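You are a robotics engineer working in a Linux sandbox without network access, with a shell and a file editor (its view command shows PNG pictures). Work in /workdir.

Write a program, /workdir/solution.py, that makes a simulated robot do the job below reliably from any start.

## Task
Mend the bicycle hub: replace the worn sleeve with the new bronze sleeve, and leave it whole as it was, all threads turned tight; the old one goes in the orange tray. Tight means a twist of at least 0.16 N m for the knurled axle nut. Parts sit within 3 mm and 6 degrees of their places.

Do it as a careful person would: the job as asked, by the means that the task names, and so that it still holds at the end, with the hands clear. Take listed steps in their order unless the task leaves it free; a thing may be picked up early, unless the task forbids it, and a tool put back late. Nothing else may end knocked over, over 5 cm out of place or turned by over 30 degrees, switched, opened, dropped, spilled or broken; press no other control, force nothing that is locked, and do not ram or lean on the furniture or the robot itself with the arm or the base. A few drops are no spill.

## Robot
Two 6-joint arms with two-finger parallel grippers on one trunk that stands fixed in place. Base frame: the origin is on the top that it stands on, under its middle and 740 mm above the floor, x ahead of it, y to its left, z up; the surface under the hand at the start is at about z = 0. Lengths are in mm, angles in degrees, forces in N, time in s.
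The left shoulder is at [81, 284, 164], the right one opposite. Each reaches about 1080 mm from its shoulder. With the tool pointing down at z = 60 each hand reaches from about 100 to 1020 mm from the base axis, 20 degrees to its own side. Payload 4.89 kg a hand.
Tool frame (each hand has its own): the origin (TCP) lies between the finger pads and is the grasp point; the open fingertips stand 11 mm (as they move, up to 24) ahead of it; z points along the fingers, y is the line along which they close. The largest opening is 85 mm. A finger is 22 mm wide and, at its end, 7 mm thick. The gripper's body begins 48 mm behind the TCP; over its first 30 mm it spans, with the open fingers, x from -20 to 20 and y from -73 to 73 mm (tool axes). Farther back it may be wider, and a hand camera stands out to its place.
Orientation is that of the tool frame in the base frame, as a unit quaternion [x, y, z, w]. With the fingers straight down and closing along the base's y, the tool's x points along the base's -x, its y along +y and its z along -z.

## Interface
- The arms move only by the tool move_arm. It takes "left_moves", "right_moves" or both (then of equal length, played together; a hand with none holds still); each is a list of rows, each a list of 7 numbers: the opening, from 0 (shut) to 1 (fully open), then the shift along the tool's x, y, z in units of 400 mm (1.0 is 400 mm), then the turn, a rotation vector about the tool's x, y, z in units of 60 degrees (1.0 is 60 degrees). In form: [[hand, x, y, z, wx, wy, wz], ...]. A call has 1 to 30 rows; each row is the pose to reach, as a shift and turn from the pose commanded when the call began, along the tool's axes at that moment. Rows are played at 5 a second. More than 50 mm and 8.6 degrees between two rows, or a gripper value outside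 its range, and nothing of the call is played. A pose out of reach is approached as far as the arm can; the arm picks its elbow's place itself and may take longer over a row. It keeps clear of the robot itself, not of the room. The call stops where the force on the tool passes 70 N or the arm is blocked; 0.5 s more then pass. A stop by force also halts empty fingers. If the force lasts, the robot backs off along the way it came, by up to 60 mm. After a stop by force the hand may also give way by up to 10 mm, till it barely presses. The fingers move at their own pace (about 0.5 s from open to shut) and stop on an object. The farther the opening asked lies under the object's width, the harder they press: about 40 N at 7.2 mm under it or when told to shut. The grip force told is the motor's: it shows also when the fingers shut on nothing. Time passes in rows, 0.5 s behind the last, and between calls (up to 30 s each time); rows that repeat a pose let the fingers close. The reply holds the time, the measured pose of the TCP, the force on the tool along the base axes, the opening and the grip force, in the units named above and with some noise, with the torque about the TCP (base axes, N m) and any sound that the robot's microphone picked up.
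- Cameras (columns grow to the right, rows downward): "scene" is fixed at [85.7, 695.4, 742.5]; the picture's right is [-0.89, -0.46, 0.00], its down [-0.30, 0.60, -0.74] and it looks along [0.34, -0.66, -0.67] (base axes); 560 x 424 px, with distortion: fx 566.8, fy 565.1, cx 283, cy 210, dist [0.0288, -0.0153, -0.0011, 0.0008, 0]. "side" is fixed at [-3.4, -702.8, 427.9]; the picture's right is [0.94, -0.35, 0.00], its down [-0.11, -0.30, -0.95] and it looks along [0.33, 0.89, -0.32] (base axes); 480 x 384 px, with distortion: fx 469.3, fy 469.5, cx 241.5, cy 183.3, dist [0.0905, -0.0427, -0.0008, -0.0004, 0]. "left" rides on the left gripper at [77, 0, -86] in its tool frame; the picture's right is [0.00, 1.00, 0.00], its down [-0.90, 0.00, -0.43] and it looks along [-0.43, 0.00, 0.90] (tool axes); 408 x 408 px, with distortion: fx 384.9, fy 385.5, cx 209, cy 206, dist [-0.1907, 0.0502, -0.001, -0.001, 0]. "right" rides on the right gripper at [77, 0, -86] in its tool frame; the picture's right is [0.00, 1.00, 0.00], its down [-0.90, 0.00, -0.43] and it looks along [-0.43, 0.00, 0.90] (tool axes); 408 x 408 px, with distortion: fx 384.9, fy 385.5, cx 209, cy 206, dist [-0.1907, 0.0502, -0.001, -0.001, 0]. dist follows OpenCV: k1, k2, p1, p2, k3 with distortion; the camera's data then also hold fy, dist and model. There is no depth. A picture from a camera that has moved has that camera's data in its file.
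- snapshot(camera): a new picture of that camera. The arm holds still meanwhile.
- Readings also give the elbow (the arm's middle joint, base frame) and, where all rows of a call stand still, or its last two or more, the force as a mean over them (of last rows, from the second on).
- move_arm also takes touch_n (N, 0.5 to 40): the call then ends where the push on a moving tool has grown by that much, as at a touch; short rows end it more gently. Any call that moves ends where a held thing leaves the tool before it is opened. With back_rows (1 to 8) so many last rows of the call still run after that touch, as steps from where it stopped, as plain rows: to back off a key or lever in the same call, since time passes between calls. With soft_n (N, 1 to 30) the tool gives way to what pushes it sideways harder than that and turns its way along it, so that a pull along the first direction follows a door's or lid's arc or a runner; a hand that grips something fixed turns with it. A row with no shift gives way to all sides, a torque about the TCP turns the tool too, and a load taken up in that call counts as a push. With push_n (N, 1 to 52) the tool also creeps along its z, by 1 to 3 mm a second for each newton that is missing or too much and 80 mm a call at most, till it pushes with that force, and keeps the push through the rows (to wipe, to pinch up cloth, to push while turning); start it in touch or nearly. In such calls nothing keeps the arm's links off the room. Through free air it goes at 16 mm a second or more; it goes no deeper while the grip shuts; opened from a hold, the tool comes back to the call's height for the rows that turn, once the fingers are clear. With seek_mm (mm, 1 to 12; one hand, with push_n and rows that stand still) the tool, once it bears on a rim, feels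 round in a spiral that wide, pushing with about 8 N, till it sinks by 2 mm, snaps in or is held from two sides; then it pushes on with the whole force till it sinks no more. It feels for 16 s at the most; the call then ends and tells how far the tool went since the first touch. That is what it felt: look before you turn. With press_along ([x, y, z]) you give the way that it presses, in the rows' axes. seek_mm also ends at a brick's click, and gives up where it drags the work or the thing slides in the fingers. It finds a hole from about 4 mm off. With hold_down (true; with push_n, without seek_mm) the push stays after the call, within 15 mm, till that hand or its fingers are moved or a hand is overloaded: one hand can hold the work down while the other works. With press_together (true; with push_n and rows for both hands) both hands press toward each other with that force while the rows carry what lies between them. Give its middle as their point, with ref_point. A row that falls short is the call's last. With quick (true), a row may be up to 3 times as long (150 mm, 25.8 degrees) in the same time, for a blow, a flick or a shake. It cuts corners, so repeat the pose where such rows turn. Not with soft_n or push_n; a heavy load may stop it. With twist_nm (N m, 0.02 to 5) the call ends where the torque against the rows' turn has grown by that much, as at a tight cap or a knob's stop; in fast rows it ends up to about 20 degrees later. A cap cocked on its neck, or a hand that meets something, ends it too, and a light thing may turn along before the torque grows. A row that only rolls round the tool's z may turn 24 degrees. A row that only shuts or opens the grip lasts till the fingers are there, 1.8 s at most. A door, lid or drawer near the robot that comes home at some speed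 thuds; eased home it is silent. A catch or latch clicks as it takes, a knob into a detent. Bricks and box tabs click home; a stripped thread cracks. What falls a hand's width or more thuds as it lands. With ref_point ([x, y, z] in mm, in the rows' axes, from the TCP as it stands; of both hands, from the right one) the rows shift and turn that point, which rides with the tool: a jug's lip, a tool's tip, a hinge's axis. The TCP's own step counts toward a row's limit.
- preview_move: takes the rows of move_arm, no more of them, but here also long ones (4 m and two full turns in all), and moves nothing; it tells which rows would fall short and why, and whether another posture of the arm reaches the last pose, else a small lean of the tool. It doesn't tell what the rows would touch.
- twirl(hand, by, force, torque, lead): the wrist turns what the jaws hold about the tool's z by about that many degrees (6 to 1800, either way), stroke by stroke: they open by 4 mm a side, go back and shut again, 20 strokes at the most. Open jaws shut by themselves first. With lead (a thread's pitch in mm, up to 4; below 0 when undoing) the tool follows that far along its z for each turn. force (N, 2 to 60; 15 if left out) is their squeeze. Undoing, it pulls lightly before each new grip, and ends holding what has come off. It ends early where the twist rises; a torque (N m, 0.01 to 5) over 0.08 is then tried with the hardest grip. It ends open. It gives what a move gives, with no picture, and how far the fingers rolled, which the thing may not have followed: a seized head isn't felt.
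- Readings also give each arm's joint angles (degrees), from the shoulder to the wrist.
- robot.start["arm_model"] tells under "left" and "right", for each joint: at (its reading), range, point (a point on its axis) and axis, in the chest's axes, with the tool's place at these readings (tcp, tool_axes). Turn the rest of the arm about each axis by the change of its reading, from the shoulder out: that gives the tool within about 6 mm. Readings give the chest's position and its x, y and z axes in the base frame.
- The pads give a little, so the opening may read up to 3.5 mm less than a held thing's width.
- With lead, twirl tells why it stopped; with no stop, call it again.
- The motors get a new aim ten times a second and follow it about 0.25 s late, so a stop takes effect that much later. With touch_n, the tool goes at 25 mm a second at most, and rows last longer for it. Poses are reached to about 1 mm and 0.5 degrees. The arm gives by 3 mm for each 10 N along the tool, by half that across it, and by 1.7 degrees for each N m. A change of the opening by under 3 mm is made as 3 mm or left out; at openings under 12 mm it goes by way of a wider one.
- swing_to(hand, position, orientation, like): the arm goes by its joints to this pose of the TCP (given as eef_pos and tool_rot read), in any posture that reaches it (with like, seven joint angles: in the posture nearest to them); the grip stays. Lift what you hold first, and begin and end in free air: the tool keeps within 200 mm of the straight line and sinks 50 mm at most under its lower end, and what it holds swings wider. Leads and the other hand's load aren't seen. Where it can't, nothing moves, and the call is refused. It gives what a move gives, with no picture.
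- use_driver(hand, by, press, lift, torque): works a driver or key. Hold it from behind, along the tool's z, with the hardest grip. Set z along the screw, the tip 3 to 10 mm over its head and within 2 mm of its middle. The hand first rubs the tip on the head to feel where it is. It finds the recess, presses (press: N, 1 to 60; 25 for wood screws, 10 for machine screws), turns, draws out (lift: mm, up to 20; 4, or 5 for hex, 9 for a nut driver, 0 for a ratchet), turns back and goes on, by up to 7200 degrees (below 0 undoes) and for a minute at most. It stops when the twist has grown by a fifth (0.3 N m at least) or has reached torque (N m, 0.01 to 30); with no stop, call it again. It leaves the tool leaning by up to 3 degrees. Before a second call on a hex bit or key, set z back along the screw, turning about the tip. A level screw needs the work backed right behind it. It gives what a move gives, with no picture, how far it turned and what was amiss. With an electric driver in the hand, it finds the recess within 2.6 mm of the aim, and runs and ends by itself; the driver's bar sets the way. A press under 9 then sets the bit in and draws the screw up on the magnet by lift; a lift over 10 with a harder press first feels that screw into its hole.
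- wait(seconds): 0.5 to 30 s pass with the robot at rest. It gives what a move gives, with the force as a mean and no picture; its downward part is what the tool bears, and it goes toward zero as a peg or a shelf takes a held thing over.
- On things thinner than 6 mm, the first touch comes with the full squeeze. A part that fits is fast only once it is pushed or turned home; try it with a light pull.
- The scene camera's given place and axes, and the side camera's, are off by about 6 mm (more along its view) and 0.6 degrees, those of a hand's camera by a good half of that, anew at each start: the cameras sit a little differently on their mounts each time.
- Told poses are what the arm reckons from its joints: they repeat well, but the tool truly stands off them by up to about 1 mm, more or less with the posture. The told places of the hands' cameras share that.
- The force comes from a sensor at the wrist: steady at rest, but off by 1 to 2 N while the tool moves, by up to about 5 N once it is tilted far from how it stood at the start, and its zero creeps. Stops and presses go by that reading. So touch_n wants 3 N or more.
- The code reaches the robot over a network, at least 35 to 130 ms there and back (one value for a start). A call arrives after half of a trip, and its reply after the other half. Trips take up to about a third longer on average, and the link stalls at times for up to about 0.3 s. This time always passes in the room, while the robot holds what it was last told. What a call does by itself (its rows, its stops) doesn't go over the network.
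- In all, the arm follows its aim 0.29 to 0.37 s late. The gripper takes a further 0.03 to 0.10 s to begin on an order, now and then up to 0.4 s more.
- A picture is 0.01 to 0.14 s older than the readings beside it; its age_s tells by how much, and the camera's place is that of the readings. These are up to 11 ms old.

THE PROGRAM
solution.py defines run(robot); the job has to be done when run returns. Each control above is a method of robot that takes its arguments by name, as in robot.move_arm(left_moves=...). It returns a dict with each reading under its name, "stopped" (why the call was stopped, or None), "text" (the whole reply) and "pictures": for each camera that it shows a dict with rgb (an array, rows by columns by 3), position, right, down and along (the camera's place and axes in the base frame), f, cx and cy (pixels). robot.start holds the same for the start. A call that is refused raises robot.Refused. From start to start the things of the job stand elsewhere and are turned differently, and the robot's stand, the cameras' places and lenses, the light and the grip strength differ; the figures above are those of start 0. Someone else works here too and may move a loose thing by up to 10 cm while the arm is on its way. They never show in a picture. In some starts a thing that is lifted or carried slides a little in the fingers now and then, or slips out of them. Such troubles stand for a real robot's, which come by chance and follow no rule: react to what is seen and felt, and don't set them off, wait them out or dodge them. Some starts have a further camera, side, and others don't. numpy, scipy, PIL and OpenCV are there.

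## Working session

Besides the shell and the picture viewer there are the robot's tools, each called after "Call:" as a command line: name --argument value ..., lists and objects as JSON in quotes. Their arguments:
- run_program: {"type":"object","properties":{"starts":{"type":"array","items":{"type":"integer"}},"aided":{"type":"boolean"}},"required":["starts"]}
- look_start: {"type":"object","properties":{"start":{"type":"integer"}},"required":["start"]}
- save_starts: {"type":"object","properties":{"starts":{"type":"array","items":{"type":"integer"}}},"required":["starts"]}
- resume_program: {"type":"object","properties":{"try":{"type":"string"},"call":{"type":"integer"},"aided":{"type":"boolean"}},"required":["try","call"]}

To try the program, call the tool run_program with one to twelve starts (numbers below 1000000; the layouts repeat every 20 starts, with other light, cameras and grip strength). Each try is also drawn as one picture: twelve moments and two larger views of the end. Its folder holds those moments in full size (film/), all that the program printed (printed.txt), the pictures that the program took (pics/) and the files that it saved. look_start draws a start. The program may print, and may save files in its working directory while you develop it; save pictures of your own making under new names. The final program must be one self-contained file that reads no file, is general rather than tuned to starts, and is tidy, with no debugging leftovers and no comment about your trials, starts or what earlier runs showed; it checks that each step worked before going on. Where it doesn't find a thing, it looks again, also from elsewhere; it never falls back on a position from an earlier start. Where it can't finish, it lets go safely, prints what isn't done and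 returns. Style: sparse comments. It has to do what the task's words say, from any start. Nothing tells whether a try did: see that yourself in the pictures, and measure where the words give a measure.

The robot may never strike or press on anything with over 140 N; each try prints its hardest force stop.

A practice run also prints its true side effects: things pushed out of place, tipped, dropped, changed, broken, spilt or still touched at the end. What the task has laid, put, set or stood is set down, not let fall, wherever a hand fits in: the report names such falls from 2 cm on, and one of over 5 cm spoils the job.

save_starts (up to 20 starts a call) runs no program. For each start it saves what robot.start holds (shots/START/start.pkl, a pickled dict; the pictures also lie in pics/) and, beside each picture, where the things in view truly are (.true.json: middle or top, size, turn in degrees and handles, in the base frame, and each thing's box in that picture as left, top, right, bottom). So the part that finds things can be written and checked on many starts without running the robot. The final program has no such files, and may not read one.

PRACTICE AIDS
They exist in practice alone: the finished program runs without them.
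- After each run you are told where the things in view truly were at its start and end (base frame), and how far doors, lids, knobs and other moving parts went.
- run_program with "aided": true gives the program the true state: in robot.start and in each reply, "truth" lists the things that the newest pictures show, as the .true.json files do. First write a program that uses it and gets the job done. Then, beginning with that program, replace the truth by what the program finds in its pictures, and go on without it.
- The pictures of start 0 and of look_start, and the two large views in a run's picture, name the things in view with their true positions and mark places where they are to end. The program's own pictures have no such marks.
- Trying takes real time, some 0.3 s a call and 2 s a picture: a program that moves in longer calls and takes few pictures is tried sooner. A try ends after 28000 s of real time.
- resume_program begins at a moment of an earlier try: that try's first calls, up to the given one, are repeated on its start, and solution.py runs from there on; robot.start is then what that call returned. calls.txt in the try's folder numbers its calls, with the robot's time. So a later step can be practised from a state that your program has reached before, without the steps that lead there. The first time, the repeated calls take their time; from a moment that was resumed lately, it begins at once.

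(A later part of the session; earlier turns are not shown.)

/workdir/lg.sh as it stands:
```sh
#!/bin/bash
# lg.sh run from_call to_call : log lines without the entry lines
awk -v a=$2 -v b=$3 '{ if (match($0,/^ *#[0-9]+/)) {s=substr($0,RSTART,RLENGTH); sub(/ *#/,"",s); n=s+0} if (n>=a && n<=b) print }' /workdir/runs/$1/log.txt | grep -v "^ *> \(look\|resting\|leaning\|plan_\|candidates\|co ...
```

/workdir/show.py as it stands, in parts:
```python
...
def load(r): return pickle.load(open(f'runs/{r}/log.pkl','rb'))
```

```bash
cd /workdir; for r in 017_start53 017_start32 017_start35; do echo == $r; grep -n -i "force" runs/$r/log.txt | grep -i "stop" | cut -c1-260 | head; done; cat src/z_dev.py | head -150; cat tmp/x_drop.py
```

```text
== 017_start53
137:  #107 t175 l n13 {'touch_n': 4} p[264.3  -8.7  27. ] R(-75 [-0. -0.  0.]) q6 -27 w27.2 F[0.3 0.1 1. ] T0.01 stopped in row 12 (left hand): the force on the tool changed 
169:  #122 t200 l n13 {'touch_n': 4} p[248.4 199.7  32.8] R(0 [-0. -0.  0.]) q6 22 w29.2 F[ 0.4  0.  -1.3] T0.0 stopped in row 13 (left hand): the force on the tool changed 
202:  #138 t227 l n13 {'touch_n': 4} p[232.2 -88.4  28.6] R(0 [-0. -0.  0.]) q6 57 w31.2 F[0.6 0.4 0.9] T0.02 stopped in row 12 (left hand): the force on the tool changed 
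289:  #177 t292 l n13 {'touch_n': 4} p[344.2  38.7  80.7] R(0 [-0. -0.  0.]) q6 37 w42.0 F[ 0.9  0.1 -2.7] T0.0 stopped in row 12 (left hand): the force on the tool changed 
405:  #236 t389 l n13 {'touch_n': 4} p[  87.4 -158.6   56.8] R(45 [ 10. -10.   0.]) q6 124 w33.1 F[ 0.5  0.2 -1.7] T0.02 stopped in row 12 (left hand): the force on the tool changed 
452: #260 t433 l n16 {'touch_n': 6} p[150.6  47.4 103.8] R(0 [-0.  0.  0.]) q6 56 w33.5 F[ 0.8 -0.2 -1.9] T0.01 stopped in row 16 (left hand): the force on the tool changed 
496: #280 t468 l n19 {'touch_n': 6} p[151.   46.8 122.8] R(0 [-0.  0.  0.]) q6 56 w42.0 F[ 1.1 -0.1 -2.3] T0.01 stopped in row 19 (left hand): the force on the tool changed 
607: #330 t539 l n18 {'touch_n': 6} p[151.1  46.5 135.7] R(0 [-0.  0.  0.]) q6 56 w31.2 F[0.6 0.3 0.4] T0.01 stopped in row 18 (left hand): the force on the tool changed 
696: #369 t605 l n14 {'touch_n': 6} p[152.5  46.8 151.3] R(0 [-0. -0.  0.]) q6 56 w29.2 F[ 0.3 -0.3  0.4] T0.0 stopped in row 14 (left hand): the force on the tool changed 
823:   #430 t730 l n13 {'touch_n': 4} p[268.5 118.   27.4] R(-105 [-34.   9.   0.]) q6 -99 w27.9 F[2.  0.5 2.1] T-0.12 stopped in row 12 (left hand): the force on the tool changed 
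== 017_start32
209:  #141 t220 l n5  p[289.7 130.4  43.3] R(33 [ 2.  2. -0.]) q6 64 w27.6 F[ 1.5 -2.5 -1.4] T0.26 stopped in row 4 (left hand): the force on the tool passed i 
217:  #147 t229 l n13 {'touch_n': 4} p[313.3 154.   25.9] R(75 [-0. -0.  0.]) q6 100 w27.6 F[ 0.2 -0.7  0.5] T0.01 stopped in row 13 (left hand): the force on the tool changed 
249:  #162 t254 l n13 {'touch_n': 4} p[296.6 249.7  33.2] R(-0 [-0. -0.  0.]) q6 8 w30.0 F[ 0.2  0.  -1.4] T0.01 stopped in row 13 (left hand): the force on the tool changed 
282:  #178 t279 l n13 {'touch_n': 4} p[312.6  57.8  29. ] R(-60 [-0. -0.  0.]) q6 -23 w31.2 F[ 0.  -0.2  0.8] T0.01 stopped in row 13 (left hand): the force on the tool changed 
315:  #194 t305 l n13 {'touch_n': 4} p[ 89.5 154.9  80.2] R(-0 [-0. -0.  0.]) q6 53 w42.0 F[ 0.3 -0.2 -3. ] T0.01 stopped in row 12 (left hand): the force on the tool changed 
436:   #254 t418 l n13 {'touch_n': 4} p[184.8 -22.4  44.9] R(-45 [-0.  0.  0.]) q6 12 w35.9 F[-0.2  0.4 -3. ] T0.0 stopped in row 13 (left hand): the force on the tool changed 
508:   #295 t480 l n13 {'touch_n': 4} p[  98.3 -203.8   25.6] R(-30 [29. 50. -0.]) q6 19 w33.2 F[ 2.6  0.6 -2.4] T0.21 stopped in row 13 (left hand): the force on the tool changed 
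581:  #331 t532 l n13 {'touch_n': 4} p[ 247.4 -121.9   53.5] R(-30 [-1. -0.  0.]) q6 28 w33.2 F[ 0.5 -0.1 -2.1] T-0.01 stopped in row 13 (left hand): the force on the tool changed 
618:    #354 t575 l n13 {'touch_n': 4} p[186.8 -25.7  26.8] R(-60 [13.  8. -0.]) q6 -3 w34.4 F[ 0.7  0.5 -3.7] T0.04 stopped in row 12 (left hand): the force on the tool changed 
763: #424 t688 l n16 {'touch_n': 6} p[200.2  97.  103.7] R(0 [-0.  0.  0.]) q6 44 w33.6 F[ 0.3  0.5 -2.5] T0.01 stopped in row 16 (left hand): the force on the tool changed 
== 017_start35
137:  #107 t168 l n13 {'touch_n': 4} p[369.4 187.3  26.1] R(-120 [ 0. -0.  0.]) q6 -103 w28.1 F[ 0.1 -0.1  1. ] T0.01 stopped in row 12 (left hand): the force on the tool changed 
169:  #122 t194 l n13 {'touch_n': 4} p[338.7 283.1  32.5] R(0 [ 0. -0.  0.]) q6 1 w29.3 F[0.1 0.  0. ] T0.01 stopped in row 13 (left hand): the force on the tool changed 
202:  #138 t218 l n13 {'touch_n': 4} p[245.2  10.8  28.1] R(0 [ 0. -0.  0.]) q6 48 w31.2 F[-0.5 -0.2  0.3] T-0.01 stopped in row 13 (left hand): the force on the tool passed  
235:  #154 t244 l n13 {'touch_n': 4} p[338.6  26.9  80.9] R(0 [ 0. -0.  0.]) q6 38 w42.2 F[ 0.   0.6 -2.1] T0.0 stopped in row 13 (left hand): the force on the tool changed 
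341:  #205 t327 l n13 {'touch_n': 4} p[ 252.3 -153.5   53.3] R(0 [-0. -0.  0.]) q6 59 w33.1 F[ 0.5 -0.5 -1.7] T0.0 stopped in row 13 (left hand): the force on the tool changed 
1202:    #631 t1114 l n13 {'touch_n': 4} p[366.5 388.2  43.6] R(-75 [-53. -14.   0.]) q6 -149 w33.8 F[-0.6 -1.2  1.9] T0.07 stopped in row 12 (left hand): the force on the tool changed 
1277: #667 t1175 l n15 {'touch_n': 6} p[248.9 146.5 103.5] R(0 [-0. -0.  0.]) q6 32 w33.8 F[ 0.5  0.4 -2. ] T0.0 stopped in row 15 (left hand): the force on the tool changed 
1321: #687 t1207 l n19 {'touch_n': 6} p[249.9 146.1 122.6] R(0 [ 0. -0.  0.]) q6 32 w42.2 F[ 0.1  0.1 -2.7] T0.0 stopped in row 19 (left hand): the force on the tool changed 
1363: #706 t1237 l n18 {'touch_n': 6} p[250.1 146.4 135.2] R(0 [ 0. -0.  0.]) q6 32 w31.2 F[0.3 0.4 1.5] T-0.01 stopped in row 18 (left hand): the force on the tool changed 
1539: #781 t1352 l n14 {'touch_n': 6} p[253.1 146.8 184.9] R(-0 [ 0. -0.  0.]) q6 31 w29.3 F[ 0.   0.2 -2. ] T-0.03 stopped in row 5 (left hand): the force on the tool changed  


import pickle, sys, time, traceback, functools
main_run = run
LOG, TRUTH, STATE = [], {}, {}
NAMES = dict(zip(['axle nut', 'sprocket', 'bearing', 'hub shell', 'worn sleeve', 'bronze sleeve'],
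                 ['knurled axle nut', 'sprocket', 'sealed bearing', 'hub shell', 'worn sleeve', 'bronze sleeve']))
np.set_printoptions(precision=1, suppress=True, linewidth=200)


def brief(v):
    if isinstance(v, Part):
        return f'<{v.name} {None if v.centre is None else np.round(v.centre, 1)} {np.round(v.axis, 2).tolist()}>'
    if isinstance(v, Sighting):
        return f'S({v.score:.0f} q{v.quality:.2f} {v.centre} {np.round(v.axis, 2).tolist()})'
    if isinstance(v, Hold):
        return f'H({v.part.name} w{v.width:.1f} off{v.offset} ax{np.round(v.axis, 3).tolist()} a{v.angle})'
    if isinstance(v, Rot):
        y, l = yaw_and_lean(v)
        return f'R({y:.0f} {np.round(l)})'
    if isinstance(v, View):
        return 'view'
    if isinstance(v, (list, tuple)):
        if len(v) == 6 and isinstance(v[0], Part):
            return 'parts'
        return '[' + ', '.join(brief(x) for x in v[:6]) + ']'
    if isinstance(v, np.ndarray) and v.size > 6:
        return f'arr{v.shape}'
    if isinstance(v, float):
        return f'{v:.2f}'
    return str(v)


class Spy:
    def __init__(self, robot):
        self.real, self.start, self.Refused, self.n, self.t = robot, robot.start, robot.Refused, 0, 0

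    def __getattr__(self, name):
        def call(**kw):
            if name == 'move_arm' and 'meddle' in globals():
                meddle(kw)
            r = getattr(self.real, name)(**kw)
            self.n += 1
            self.t = r.get('t', self.t)
            for t in r.get('truth') or []:
                TRUTH[t['name']] = t
            pad = ' ' * STATE['depth']
            if name == 'snapshot':
                m = STATE['m']
                tag = '/'.join(STATE['stack'])
                LOG.append(dict(tag=tag, pic=r['pictures'][kw['camera']], p=m.arm.tcp, quat=m.arm.tool.as_quat(), w=m.arm.width,
                                truth=r.get('truth'), err=m.camera_error, holding=m.held is not None, hub=m.bench.hub, n=self.n,
                                held=m.held and (m.held.part.name, *m.held[1:]),
                                parts={p.name: (p.centre, p.axis) for p in m.parts}))
                print(f'{pad}#{self.n} PIC {len(LOG) - 1}')
                for p in m.parts:
                    for t in r.get('truth') or []:
                        if t['name'] == NAMES[p.name] and p is STATE.get('part'):
                            print(f'{pad}   truth', p.name, t['centre'], 'tilt', t.get('tilt'), t.get('foot_top_z'))
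            elif name == 'preview_move':
                if 'short' in r['text']:
                    print(f'{pad}#{self.n} preview short', len(kw['left_moves']), ' '.join(l for l in r['text'].splitlines() if 'short' in l)[:260])
            else:
                s = 'left' if 'left_moves' in kw or name != 'move_arm' else 'right'
                o = {k: v for k, v in kw.items() if 'moves' not in k}
                rows = kw.get(s + '_moves', [[0] * 7])
                print(f"{pad}#{self.n} t{self.t:.0f} {s[0]} n{len(rows)} {o or ''} p{np.array(r[s + '_eef_pos'])} {brief(Rot.from_quat(r[s + '_tool_rot']))} q6 {r[s + '_joint angles'][-1]:.0f}"
                      f" w{r[s + '_gripper_width']} F{np.array(r[s + '_force'])} T{r[s + '_ft_torque'][2]} {(r['stopped'] or '')[:60]} {[l for l in r['text'].splitlines() if 'sound' in l or 'heard' in l or 'crack' in l] or ''}")
            return r
        return call


def traced(cls, name):
    f = getattr(cls, name)

    @functools.wraps(f)
    def g(self, *a, **k):
        STATE['m'] = self
        for x in a:
            if isinstance(x, Part) and name in ('take_off', 'discard', 'slide_on', 'screw_on', 'locate'):
                STATE['part'] = x
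        pad = ' ' * STATE['depth']
        print(f'{pad}> {name} {brief(a)}')
        STATE['depth'] += 1
        STATE['stack'].append(name)
        t0 = time.process_time()
        try:
            hook = globals().get('before_' + name)
            if hook:
                hook(self, *a)
            r = f(self, *a, **k)
            print(f'{pad}< {name} = {brief(r)} cpu {time.process_time() - t0:.1f} {brief(self.held) if name == "gauge" else ""}'
                  f'{[brief(x) for x in a if isinstance(x, Part)] if name in ("inspect", "is_seated", "locate") else ""}')
            return r
        except Exception as e:
            print(f'{pad}! {name} {e!r}')
            raise
        finally:
            STATE['depth'] -= 1
            STATE['stack'].pop()
    setattr(cls, name, g)


for _n in ('survey calibrate find_tray resting_poses leaning_poses candidates inspect locate confirm gauge plan_grip pick plan_place '
           'set_down fetch pulls_free unscrew take_off discard bring_over_axle is_seated slide_on start_thread screw_on tighten let_go '
           'back_off look identify drag plan_drag withdraw').split() + list(globals().get('EXTRA_TRACE', [])):
    if hasattr(Mechanic, _n):
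        traced(Mechanic, _n)

_sighting = sighting


def sighting(shape, views, centre, axis):
    s = _sighting(shape, views, centre, axis)
    if STATE['stack'] and STATE['stack'][-1] in ('confirm', 'gauge', 'is_seated', 'calibrate'):
        print(' ' * STATE['depth'] + brief(s))
    return s


def run(robot):
    STATE.update(depth=0, stack=[], rng=np.random.default_rng(int(robot.start['pictures']['left']['rgb'].sum())))
    out = sys.stdout
    sys.stdout = open('log.txt', 'w', buffering=1)
    spy = Spy(robot)
    for t in robot.start.get('truth') or []:
        TRUTH[t['name']] = t
    t0 = time.process_time()
    try:
        globals().get('dev_job', main_run)(spy)
    except Exception as e:
        traceback.print_exc(file=sys.stdout)
        print(repr(e)[:200], file=out)
    finally:
        m = STATE.get('m')
        pickle.dump(LOG, open('log.pkl', 'wb'))
        if m:
            b = m.bench
            pickle.dump(dict(hub=b.hub, err=m.camera_error, green=b.green, seen=b.seen, tray=b.tray and tuple(b.tray),
                             leaflet=b.leaflet and tuple(b.leaflet), holder=[tuple(h) for h in b.holder], start=robot.start.get('truth'),
                             bases=b.bases), open('bench.pkl', 'wb'))
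        sys.stdout.close()
        sys.stdout = out
        for line in open('log.txt'):
            if line[0] not in ' #<>!':
                print(line.rstrip()[:160])
        print(f'calls {spy.n} t {spy.t:.0f} cpu {time.process_time() - t0:.0f} pics {len(LOG)}')


DROPPED = []
def meddle(kw):
    m, rng = STATE.get('m'), STATE['rng']
    if not m or not m.held or len(kw) > 1 or 'left_moves' not in kw or len(DROPPED) >= 4:
        return
    rows = kw['left_moves']
    key = (m.held.part.name, STATE['stack'][0])
    if len(rows) < 4 or key in DROPPED or norm(rows[-1][1:4]) * 400 < 40 or rng.random() > 0.2:
        return
    DROPPED.append(key)
    k = rng.integers(0, len(rows) - 3)
    for row in rows[k:]:
        row[0] = 1.0
    del rows[k + 3:]
    print('DROP', key, k, len(rows))
```

```bash
cd /workdir; for r in runs/017_*; do echo == $r; grep -n "tool passed" $r/log.txt | cut -c1-220; done; ls runs/017_start53; cat runs/017_start53/printed.txt | tail -20
```

```text
== runs/017_start32
209:  #141 t220 l n5  p[289.7 130.4  43.3] R(33 [ 2.  2. -0.]) q6 64 w27.6 F[ 1.5 -2.5 -1.4] T0.26 stopped in row 4 (left hand): the force on the tool passed i 
== runs/017_start35
202:  #138 t218 l n13 {'touch_n': 4} p[245.2  10.8  28.1] R(0 [ 0. -0.  0.]) q6 48 w31.2 F[-0.5 -0.2  0.3] T-0.01 stopped in row 13 (left hand): the force on the tool passed  
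== runs/017_start36
== runs/017_start37
== runs/017_start38
== runs/017_start39
== runs/017_start46
== runs/017_start47
== runs/017_start48
== runs/017_start49
== runs/017_start53
1227:     #670 t1138 l n20  p[621.3  26.  507.1] R(42 [-24.  16.   0.]) q6 54 w84.8 F[-0.5 -0.2  1.1] T0.02 stopped in row 8 (left hand): the force on the tool passed i 
1229:      #671 t1140 l n1  p[623.   22.5 519.4] R(43 [-26.  13.   0.]) q6 55 w81.6 F[-4.8  1.1  5.4] T0.17 stopped in row 1 (left hand): the force on the tool passed i 
== runs/017_start54
bench.pkl
calls.txt
film
film.png
log.pkl
log.txt
pics
printed.txt
solution.py
DROP ('hub shell', 'take_off') 2 5
the hub shell slipped out of the fingers; trying again
DROP ('worn sleeve', 'discard') 2 5
the worn sleeve slipped out of the fingers; trying again
DROP ('bearing', 'slide_on') 0 3
the bearing slipped out of the fingers; trying again
DROP ('axle nut', 'screw_on') 7 10
the axle nut slipped out of the fingers; trying again
Stopped: the axle nut was not found. Not done: screw the axle nut on tight; put the worn sleeve in the tray.
calls 1072 t 1555 cpu 405 pics 129
```

```bash
cd /workdir; ./lg.sh 017_start32 105 147 190
```

```text
 #107 t171 l n15 p[306.6 148.2 105.6] R67 q6 94 w85.1 F[-0.4 0. -0.1] T-0.01
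 ! set_down Slipped('the axle nut slipped out of the fingers')
! take_off Slipped('the axle nut slipped out of the fingers')
the axle nut slipped out of the fingers; trying again
> back_off []
 #108 t172 l n1 p[306.6 148.1 105.6] R67 q6 94 w85.1 F[-0.2 -0.1 -0.4] T-0.01
 #109 t175 l n10 p[306.1 148.5 215.2] R67 q6 94 w85.1 F[ 0.1 0. -0.7] T-0.01
< back_off = None cpu 0.0
> take_off [<axle nut None Z>]
 > locate [<axle nut None Z>]
 #112 t177 l n6 p[305.9 148.4 319.4] R67 q6 94 w85.1 F[-0.3 -0.2 -0.7] T-0.02
 #113 t180 l n12 p[338.5 148. 319. ] R(-0 [ 0. 25. -0.]) q6 17 w85.1 F[ 0.5 0.1 -1.2] T0.0
 #114 PIC 13
 truth axle nut [284.0, 134.0, 8.0] tilt 0 [0.0, 15.0]
 < candidates = [[285.8 134. 15. ]] cpu 0.1
 > inspect [<axle nut None Z>, [285.8 134. 15. ], False]
 #117 t185 l n18 p[289. 141. 319.1] R-120 q6 -92 w85.1 F[ 0.5 -0.2 -0.5] T-0.02
 #118 t187 l n6 p[289.8 141.2 209.5] R-120 q6 -92 w85.1 F[0.1 0.2 0.1] T0.01
 #119 t192 l n11 {'touch_n': 10} p[290. 141.3 106.8] R-120 q6 -92 w85.1 F[ 0.1 0. -0.4] T0.0
 #120 PIC 14
 truth axle nut [284.0, 134.0, 8.0] tilt 0 [0.0, 15.0]
 #123 t193 l n1 p[289.4 141.5 119.5] R-120 q6 -92 w85.1 F[ 0.4 -0.1 -0.8] T-0.02
 #124 t198 l n20 p[281.3 128.6 119.8] R42 q6 73 w85.1 F[ 0. 0.2 -0.7] T0.0
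 #125 t199 l n1 p[279.9 127.8 119.7] R50 q6 82 w85.1 F[ 0.1 -0.3 0. ] T0.0
 #126 t200 l n2 {'touch_n': 10} p[280.1 127.8 106.8] R50 q6 81 w85.1 F[ 0.5 0.2 -0.3] T0.0
 #127 PIC 15
 truth axle nut [284.0, 134.0, 8.0] tilt 0 [0.0, 15.0]
 > identify [<axle nut None Z>, [view, view], [285.8 134. 15. ]]
 < resting_poses = [S(146 q0.83 [284.4 134.6 7.5] Z), S(78 q0.27 [285.7 135.8 7.5] [0.0, 0.0, -1.0]), S(53 q0.27 [284.9 135.3 13.4] [-0.6, -0.8, 0.0]), S(50 q0.26 [283.4 133.9 13.4] [0.66, 0
 < resting_poses = [] cpu 0.6
 < identify = S(146 q0.83 [284.4 134.6 7.5] Z) cpu 2.3
 < inspect = True cpu 2.9 ['<axle nut [284.4 134.6 7.5] Z>']
 < locate = None cpu 3.1 ['<axle nut [284.4 134.6 7.5] Z>']
 > unscrew [<axle nut [284.4 134.6 7.5] Z>]
 > pick [<axle nut [284.4 134.6 7.5] Z>]
 < plan_grip = [H(axle nut w27.0 off[ 0. 0. 18.5] ax[-0.0, -0.0, -1.0] a0), [284.4 134.6 26. ], R75] cpu 0.3
 #130 t204 l n1 p[280.2 127.8 119.9] R50 q6 81 w85.1 F[-0.1 -0.2 -1. ] T-0.02
 #131 t206 l n4 p[284.7 134.4 119.9] R75 q6 105 w42.8 F[-0.1 -0.5 -0.5] T-0.01
 #132 t208 l n5 {'touch_n': 10} p[284.2 134.9 71. ] R75 q6 105 w42.8 F[ 0.2 -0.2 -0.2] T0.01
 #133 PIC 16
 truth axle nut [284.0, 134.0, 8.0] tilt 0 [0.0, 15.0]
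 S(138 q0.78 [284.5 134.9 7.5] Z)
 S(84 q0.30 [284.6 136.8 7.5] [0.0, 0.0, -1.0])
 < confirm = [284.5 134.9 7.5] cpu 0.5
 #134 t210 l n1 p[284.1 134.9 71.1] R75 q6 105 w42.8 F[0.3 0.3 0. ] T0.01
 #135 t212 l n9 {'touch_n': 8} p[283.9 135.3 26.1] R75 q6 105 w42.8 F[ 0.2 -0.2 -0.3] T0.02
 #136 t214 l n1 p[284.1 135.2 26.2] R75 q6 105 w27.6 F[ 0. -0.6 -0.7] T0.0
 #137 PIC 17
 truth axle nut [284.0, 134.0, 8.0] tilt 0 [0.0, 15.0]
 S(149 q0.85 [284.1 134.9 7.7] [0.0, -0.0, 1.0])
 < gauge = None cpu 0.3 H(axle nut w27.6 off[ 0.2 0. 18.7] ax[-0.0, -0.0, -1.0] a0)
 #138 t216 l n2 p[284.1 135.2 26.2] R75 q6 105 w27.6 F[-0.1 -0.5 -0.1] T0.01
 #139 t217 l n4 p[284.2 135.4 28.8] R75 q6 105 w27.6 F[ 0.2 -0.3 -1.2] T-0.01
 < pulls_free = True cpu 0.0
 #140 t218 l n3 p[284.4 135.3 40.7] R75 q6 105 w27.6 F[ 0.3 -0.4 -1.4] T-0.01
 #141 t220 l n5 p[289.7 130.4 43.3] R(33 [ 2. 2. -0.]) q6 64 w27.6 F[ 1.5 -2.5 -1.4] T0.26 stopped in row 4 (left hand): the force on the tool passed i
 < unscrew = None cpu 1.2
 > set_down []
 < plan_place = [[313.2 153.8 26.2], R75, 0] cpu 0.2
 #144 t222 l n4 p[289.1 130.9 106.3] R(33 [ 2. 1. -0.]) q6 64 w27.6 F[ 0.2 0. -1.4] T-0.01
 #145 t224 l n6 p[312.9 154.3 105.8] R75 q6 99 w27.6 F[-0.5 -0.3 -1. ] T0.01
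 #146 t226 l n5 {'touch_n': 10} p[313. 154. 56.3] R75 q6 100 w27.6 F[-0.4 -0.2 -0.9] T0.02
 #147 t229 l n13 {'touch_n': 4} p[313.3 154. 25.9] R75 q6 100 w27.6 F[ 0.2 -0.7 0.5] T0.01 stopped in row 13 (left hand): the force on the tool changed
```

```bash
cd /workdir; ./lg.sh 017_start53 655 680 220; grep -n "^670\|^671\|^669\|^ *670\|^ *671" runs/017_start53/calls.txt | cut -c1-600; head -3 runs/017_start53/calls.txt | cut -c1-300
```

```text
 #656 t1120 l n1 p[ 255.4 -259.6 353.8] R(1 [ 0. -18. 0.]) q6 69 w85.2 F[ 0.1 -0.3 1.4] T-0.02
 #657 t1124 l n14 p[ 404.5 -313.5 427.8] R(61 [-35. 20. 0.]) q6 109 w85.2 F[1.1 1. 0.3] T-0.03
 #658 t1125 l n1 p[ 401. -315.9 427.4] R(61 [-35. 20. 0.]) q6 110 w85.2 F[1.9 0.1 0.8] T-0.17
 #659 t1126 l n1 p[ 400.8 -315.8 426.6] R(61 [-35. 20. 0.]) q6 110 w85.2 F[1.6 0.7 0.9] T-0.11
 #660 PIC 97
 truth axle nut [269.0, 102.0, 14.0] tilt 90 [-1.0, 29.0]
 < candidates = [] cpu 0.0
 #663 t1130 l n20 p[584.1 -84.5 429.5] R(52 [-30. 20. 0.]) q6 71 w85.2 F[1. 0.1 0.2] T-0.07 stopped in row 18 (left hand): the arm was blocked; the comm
 #664 t1132 l n20 p[588.1 -72.8 432.9] R(51 [-30. 20. 0.]) q6 69 w85.2 F[ 0.9 -0.1 0.6] T-0.08 stopped in row 3 (left hand): the arm was blocked; the comma
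 #665 t1133 l n20 p[588. -70.6 433.2] R(51 [-30. 20. 0.]) q6 69 w85.2 F[ 1.1 0.8 -0.1] T-0.05 stopped in row 2 (left hand): the arm was blocked; the comma
 > back_off []
 #666 t1134 l n1 p[587.9 -70.7 433.2] R(51 [-30. 20. 0.]) q6 69 w85.2 F[1.6 0.4 0.4] T-0.09
 #667 t1136 l n6 p[587.1 -70.4 500.8] R(51 [-30. 20. 0.]) q6 69 w85.2 F[1.7 0.2 0. ] T-0.13
 < back_off = None cpu 0.0
 #670 t1138 l n20 p[621.3 26. 507.1] R(42 [-24. 16. 0.]) q6 54 w84.8 F[-0.5 -0.2 1.1] T0.02 stopped in row 8 (left hand): the force on the tool passed i
 > back_off []
 #671 t1140 l n1 p[623. 22.5 519.4] R(43 [-26. 13. 0.]) q6 55 w81.6 F[-4.8 1.1 5.4] T0.17 stopped in row 1 (left hand): the force on the tool passed i
 #672 t1141 l n2 p[619.6 22.4 488.8] R(44 [-26. 16. 0.]) q6 55 w85.2 F[1.1 0.5 0.8] T-0.06
 < back_off = None cpu 0.0
 #675 t1146 l n20 p[623.3 378.6 487.4] R(36 [-18. 13. 0.]) q6 18 w85.2 F[-28.5 -14.8 9. ] T0.34
 #676 t1151 l n20 p[434.1 672.7 465.1] R(25 [-15. 24. 0.]) q6 -20 w85.2 F[ 1.6 0.2 -0.8] T-0.04
 #677 t1156 l n19 p[130.6 707.2 450.4] R(15 [-7. 25. 0.]) q6 -66 w85.2 F[ 1.5 0.5 -1.2] T0.0
 #678 t1157 l n1 p[130.9 707.2 450.4] R(15 [-6. 25. 0.]) q6 -66 w85.2 F[ 1.3 0.5 -1. ] T0.0
 #679 PIC 98
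 truth axle nut [269.0, 102.0, 14.0] tilt 90 [-1.0, 29.0]
 < candidates = [] cpu 0.1
669:669 1136.1 s preview_move
670:670 1138.4 s move_arm
671:671 1139.8 s move_arm
1 1.5 s move_arm
2 6.2 s move_arm
3 9.8 s move_arm
```

View /workdir/runs/017_start53/film.png

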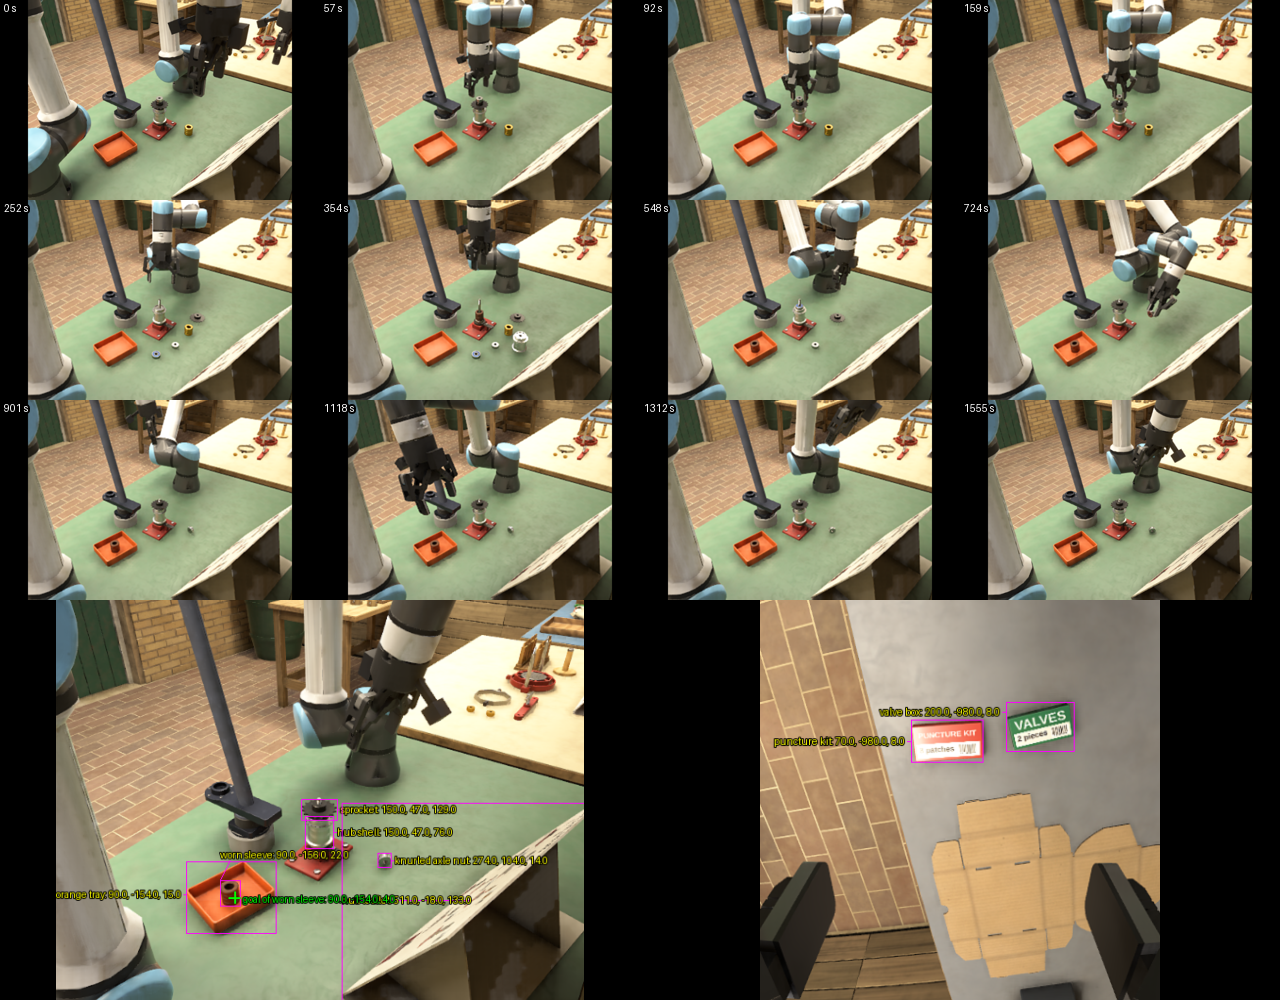

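```bash
cd /workdir; ls shots/13 shots/13/pics; cat shots/13/pics/*scene*.true.json | python -c "
import json,sys
d=json.load(sys.stdin)
for t in (d if isinstance(d,list) else d.get('things',d)): print(t)
" | cut -c1-250; rm -f tmp/a.png; python -c "
import glob,cv2,numpy as np
ims=[cv2.imread(f) for f in sorted(glob.glob('shots/13/pics/*.png'))]
ims=[cv2.resize(i,(int(i.shape[1]*480/i.shape[0]),480)) for i in ims]
cv2.imwrite('tmp/a.png',np.hstack(ims))
"
```

```text
shots/13:
pics
start.pkl

shots/13/pics:
000_left.json
000_left.png
000_left.true.json
000_right.json
000_right.png
000_right.true.json
000_scene.json
000_scene.png
000_scene.true.json
000_side.json
000_side.png
000_side.true.json
{'name': 'bronze sleeve', 'centre': [266.0, 89.0, 18.0], 'size': [33.0, 33.0, 36.0], 'yaw': 124.0, 'tilt': 0, 'foot_top_z': [0.0, 36.0], 'box': [258, 265, 273, 287]}
{'name': 'hub shell', 'centre': [150.0, 47.0, 76.0], 'size': [55.0, 55.0, 68.0], 'yaw': -90.0, 'tilt': 0, 'foot_top_z': [42.0, 110.0], 'box': [292, 221, 317, 250]}
{'name': 'sprocket', 'centre': [150.0, 47.0, 129.0], 'size': [68.0, 68.0, 20.0], 'yaw': -90.0, 'tilt': 0, 'foot_top_z': [119.0, 139.0], 'box': [290, 206, 321, 224]}
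{'name': 'knurled axle nut', 'centre': [150.0, 47.0, 147.0], 'size': [27.0, 27.0, 15.0], 'yaw': -90.0, 'tilt': 0, 'foot_top_z': [140.0, 155.0], 'box': [299, 199, 311, 212]}
{'name': 'orange tray', 'top': [90.0, -154.0, 4.0], 'size': [114.0, 94.0], 'yaw': -104.0}
{'name': 'hub leaflet', 'centre': [511.0, -18.0, 133.0], 'size': [420.0, 193.0, 265.0], 'yaw': -102.0, 'tilt': 0, 'foot_top_z': [0.0, 265.0], 'box': [87, 155, 195, 363]}
```

View /workdir/tmp/a.png

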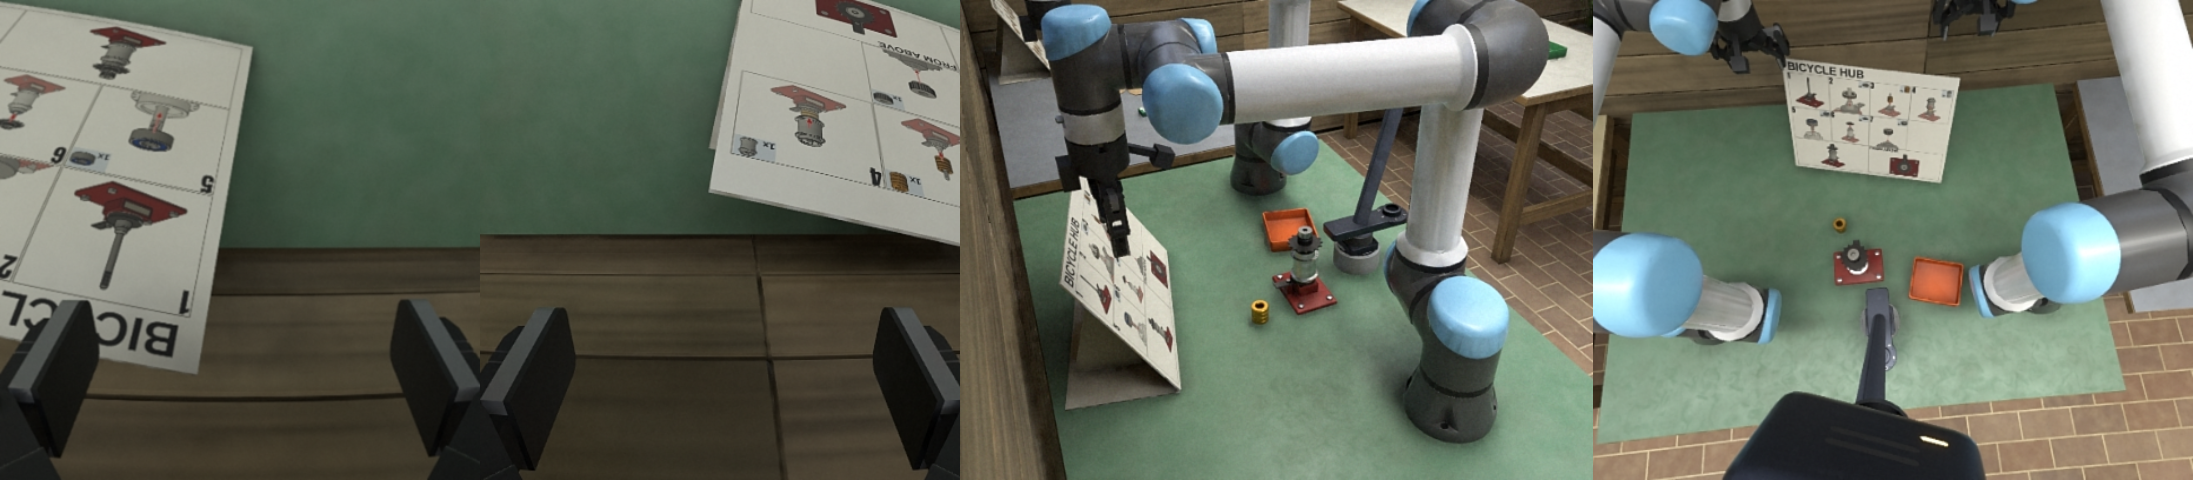

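```bash
cd /workdir; cat src/f_bench.py
```

```text
Box = namedtuple('Box', 'centre yaw half')
TRUNK = [Box(np.array([-27, 0, 53]), 0, (100, 42, 53)), Box(np.array([-70, 0, 425]), 0, (90, 20, 325))]


def box_distance(points, box):
    beyond = np.abs((points - box.centre) @ turn(Z * box.yaw).as_matrix()) - box.half
    return norm(np.maximum(beyond, 0), axis=-1) + np.minimum(beyond.max(axis=-1), 0)


def box_corners(box, grown=0.0):
    return box.centre + turn(Z * box.yaw).apply(lattice(-np.ones(3), np.ones(3), 2) * np.add(box.half, grown))


def rectangle(points):
    """Centre, heading of the short side, and (short, long) size of the rectangle round some points."""
    centre, size, yaw = cv2.minAreaRect(np.float32(points[:, :2]))
    return at(centre, 0), yaw + 90 * (size[0] > size[1]), np.sort(size)


class Bench:
    """What stands on the table, as far as it has been seen."""
    CELL = 4.0
    CELLS = np.stack(np.meshgrid(np.arange(-200, 900, CELL), np.arange(-700, 900, CELL), [0.0], indexing='ij'),
                     axis=-1)[:, :, 0]

    def __init__(self, parts, bases):
        self.parts, self.bases = parts, bases
        self.seen = np.zeros(self.CELLS.shape[:2], bool)
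        self.green = self.seen.copy()
        self.hub = self.tray = self.leaflet = None
        self.holder, self.avoided = [], []

    def note_table(self, view):
        shown = view.shows(self.CELLS) & (norm(self.CELLS - view.eye, axis=-1) < 1.5 * view.eye[2])
        self.seen |= shown
        self.green |= shown & is_green(view.lookup(view.hsv, self.CELLS))

    def cell_values(self, image, points):
        index = np.round((points[:, :2] - self.CELLS[0, 0, :2]) / self.CELL).astype(int)
        return image[tuple(np.clip(index, 0, np.subtract(image.shape, 1)).T)]

    def on_table(self, points):
        solid = cv2.morphologyEx(np.uint8(self.green), cv2.MORPH_OPEN, np.ones((9, 9)))
        inside = cv2.fillConvexPoly(np.zeros_like(solid), cv2.convexHull(cv2.findNonZero(solid)), 1)
        return self.cell_values(cv2.erode(inside, disc(12 / self.CELL)), points) > 0

    def hub_guesses(self, views):
        found = []
        for view in views:
            red = np.uint8(view.shows(self.CELLS) & is_red(view.lookup(view.hsv, self.CELLS)))
            red = cv2.blur(np.float32(red), (25, 25)) > 0.1
            centres = self.CELLS[red & view.shows(self.CELLS + Z * 155)] + Z * STACK_MIDDLE
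            if len(centres):
                found += [polish(STACK, [view], s.centre, Z, 4, True)
                          for s in leaders(best_places(STACK, [view], centres, Z, 2.0, 50), 2)]
        return [at(s.centre, 0) for s in leaders(found, 3, apart=30) if s.quality > 0.2]

    def note_holder(self, views):
        cells = lattice(self.hub + [-100, -100, 10], self.hub + [100, 100, 10], 2)
        red = sum(view.shows(cells) & is_red(view.lookup(view.hsv, cells)) for view in views) > 1
        green = sum(view.shows(cells) & is_green(view.lookup(view.hsv, cells)) for view in views) > 0
        plate = cells[red & ~green & (norm(cells - self.hub, axis=1) < 82)]
        yaw = (rectangle(plate)[1] + 90) % 180 - 90 if len(plate) > 200 else 0.0
        pieces = [((0, 0, 5), (45, 64, 5)), ((0, 0, 21), (22, 24, 11)), ((45, 0, 38), (25, 9, 5))]
        pieces += [((x, y, 13), (7, 7, 3)) for x in (-33, 33) for y in (-52, 52)]
        self.holder = [Box(self.hub + turn(Z * yaw).apply(centre), yaw, half) for centre, half in pieces]

    def note_tray(self, views, tolerance=30):
        """Update the tray's place from the view that shows it best; False if none shows it whole."""
        found = []
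        for view in views:
            orange = np.uint8(is_orange(view.hsv) & (view.valid > 0))
            for outline in outlines(orange):
                middle = view.on_plane(outline[:, 0].mean(axis=0), 28)
                scale = view.scale(middle)
                if cv2.contourArea(outline) < 6000 * scale ** 2:
                    continue
                blob = cv2.drawContours(np.zeros_like(orange), [outline], -1, 1, -1)
                pixels = cv2.findNonZero(cv2.morphologyEx(blob, cv2.MORPH_OPEN, disc(22 * scale)))
                if pixels is not None:
                    centre, yaw, size = rectangle(view.on_plane(pixels[:, 0], 28))
                    miss = np.abs(size - [110, 130]).sum() + angle_between(view.eye - centre, Z) / 4
                    found.append((miss, Box(centre + Z * 15, yaw, (57, 67, 15))))
        miss, tray = min(found, key=lambda item: item[0], default=(np.inf, None))
        if miss < tolerance:
            self.tray = tray
        return miss < tolerance

    def note_leaflet(self):
        """Fit the line of the leaflet's foot to the near edge of what hides the table beyond the hub."""
        self.leaflet = None
        hidden = self.seen & ~self.green & (self.distance(self.CELLS + Z * 2) > 10)
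        hidden = cv2.morphologyEx(np.uint8(hidden), cv2.MORPH_OPEN, np.ones((3, 21))) > 0
        front = np.zeros_like(hidden)
        front[2:] = hidden[2:] & ~hidden[1:-1] & self.green[:-2]
        ahead = self.CELLS - self.hub
        points = self.CELLS[front & (ahead[..., 0] > 50) & (np.abs(ahead[..., 1]) < 430)]
        lines = []
        for yaw in np.arange(-40, 40.1, 1.0):
            depths = points @ heading(yaw)
            lines += [((np.abs(depths - d) < 4).sum(), yaw, d) for d in np.unique(np.round(depths / 2) * 2)]
        if not lines:
            return False
        _, yaw, depth = max(lines)
        along = np.sort(points[np.abs(points @ heading(yaw) - depth) < 5] @ heading(yaw + 90))
        along = max(np.split(along, np.nonzero(np.diff(along) > 120)[0] + 1), key=len)
        low, high = min(along[0], along[-1] - 425), max(along[-1], along[0] + 425)
        foot = heading(yaw) * (depth - 10) + heading(yaw + 90) * (low + high) / 2
        self.leaflet = Box(foot + heading(yaw) * 100 + Z * 135, yaw, (100, (high - low) / 2 + 4, 135))
        return along[-1] - along[0] > 300

    def in_tray(self, point):
        return box_distance(at(point, 15), self.tray) < -12 and point[2] < 35

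    def floor(self, points):
        """Height of the flat surface under each point."""
        flat = points * [1, 1, 0]
        height = 10.0 * (box_distance(flat + Z * 5, self.holder[0]) < 0)
        return height + 4.0 * (box_distance(flat + Z * 15, self.tray) < -4)

    def on_axle(self, part):
        return part.centre is not None and norm((part.centre - self.hub)[:2]) < 5 and part.tilt < 10

    def loose_distance(self, points, skip=()):
        return np.min([np.full(points.shape[:-1], np.inf)] + [
            part.shape.distance(points, part.centre, part.axis)
            for part in self.parts if part.centre is not None and part not in skip], axis=0)

    def hub_distance(self, points):
        """Distance from the holder and from what sits on it."""
        skip = [part for part in self.parts if not self.on_axle(part)]
        gaps = [box_distance(points, box) for box in self.holder] + [self.loose_distance(points, skip)]
        return np.min(gaps + [HOLDER_POST.distance(points, self.hub + Z * POST_MIDDLE, Z)], axis=0)

    def leaflet_distance(self, points):
        """Distance from the leaning leaflet, and from the wall behind the farthest thing seen on the table."""
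        if self.leaflet is None:
            return np.full(points.shape[:-1], np.inf)
        depth = (points - self.leaflet.centre) @ heading(self.leaflet.yaw) + self.leaflet.half[0]
        wall = max(self.CELLS[self.green.any(axis=1), 0, 0].max(), self.leaflet.centre[0] + 130)
        leaflet = np.maximum(box_distance(points, self.leaflet), 0.45 * points[..., 2] - 0.89 * depth)
        return np.minimum(leaflet, wall - points[..., 0])

    def distance(self, points, skip=()):
        """Distance of points from everything but the table top and the parts to skip."""
        gaps = [self.loose_distance(points, skip), self.leaflet_distance(points)]
        gaps += [box_distance(points, box) for box in TRUNK + self.holder + self.avoided]
        gaps += [ARM_BASE.distance(points, at(base, ARM_BASE.height / 2), Z) for base in self.bases]
        if self.hub is not None:
            gaps.append(HOLDER_POST.distance(points, self.hub + Z * POST_MIDDLE, Z))
        if self.tray is not None:
            hollow = Box(self.tray.centre + Z * 89, self.tray.yaw, (45, 55, 100))
            gaps.append(np.maximum(box_distance(points, self.tray), -box_distance(points, hollow)))
        return np.min(gaps, axis=0)

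    def sort_pixels(self, view, sought, trusted):
        """Mark in the view what is bare table, plate or tray, and what no fixture or trusted part explains."""
        solids = [box_corners(box, 3) for box in TRUNK + self.holder[2:]]
        solids += HOLDER_POST.solids(self.hub + Z * POST_MIDDLE, Z, 2)
        for base in self.bases:
            solids += ARM_BASE.solids(at(base, ARM_BASE.height / 2), Z)
        for part in trusted:
            solids += part.shape.solids(part.centre, part.axis, 2)
        if self.leaflet:
            corners = box_corners(self.leaflet)
            solids.append(corners + np.outer(corners[:, 2] * 0.45, heading(self.leaflet.yaw)))
        unexplained = (view.valid > 0) & ~view.cover(solids)
        painted = view.cover(box_corners(box, 6) for box in self.holder + [self.tray]) & is_red(view.hsv, 30)
        if sought.hues and sought.hues[0] < 20:
            unexplained &= ~painted
        scale, bare = view.f / view.eye[2], painted | ~view.foreign
        stray = cv2.morphologyEx(np.uint8(unexplained & ~bare), cv2.MORPH_OPEN, disc(2 * scale))
        view.stray = cv2.drawContours(stray, outlines(stray), -1, 1, -1) > 0
        view.bare = unexplained & bare & ~view.stray
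        view.empty = cv2.erode(np.uint8(view.bare), disc(9 * scale)) > 0

    def strays(self, view, smallest, largest):
        """Where the unexplained things of about these lengths stand on the table."""
        for outline in outlines(view.stray):
            middle, _, size = rectangle(view.on_plane(outline[:, 0], 15))
            if size[0] > 7 and smallest < size[1] < largest and self.on_table(middle[None])[0]:
                yield at(middle, 15)

    def free_spots(self, part):
        """Places on the table to set a part down, the best first."""
        spots = lattice((90, self.hub[1] - 360, 0), self.hub + [320, 360, 0], 16)
        bare = cv2.distanceTransform(np.uint8(cv2.morphologyEx(np.uint8(self.green), cv2.MORPH_CLOSE,
                                                               np.ones((15, 15)))), cv2.DIST_L2, 5) * self.CELL
        room = np.minimum(self.distance(spots + Z * 5, [part]), self.cell_values(bare, spots)) - part.shape.radius
        room = np.minimum(room, norm(spots - self.bases[0], axis=1) - 235)
        room = np.minimum(room, box_distance(spots, TRUNK[0]) - 70)
        order = np.argsort(norm(spots - self.hub, axis=1) - 7 * np.minimum(room, 50))
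        chosen = []
        for spot in spots[order][room[order] > 15]:
            if all(norm(spot - other) > 45 for other in chosen):
                chosen.append(spot)
        return chosen[:12]


@lru_cache
def hand_model(width):
    """Spheres (x, y, z, radius) that stand for the gripper and its camera, in tool axes."""
    tip, y = fingertip(width), width / 2
    finger = np.concatenate([lattice((-11, y, tip - 37), (11, y, tip), 3.2),
                             lattice((-11, y + 7, tip - 37), (11, y + 7, tip), 8),
                             lattice((-9, y + 15, tip - 30), (9, y + 15, tip - 6), 9)])
    spheres = [np.insert(finger, 3, 0, axis=1)]
    for share in np.linspace(0, 1, 4):
        outer = (1 - share) * (y + 17) + share * 64
        z = (1 - share) * (tip - 38) - share * 58
        spheres.append(np.insert(lattice((-11, y * (1 - share) + 14, z), (11, outer, z), 12), 3, 9, axis=1))
    spheres.append(np.insert(lattice((-10, 0, -74), (10, 62, -60), 16), 3, 12, axis=1))
    spheres = np.concatenate(spheres)
    body = [(0, 0, -100, 44), (0, 0, -130, 44), (-42, 0, -105, 24), (50, 0, -105, 16), (83, 0, -99, 27),
            (0, 0, -170, 46), (0, 0, -205, 50)]
    return np.concatenate([spheres, spheres * [1, -1, 1, 1], body])
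```

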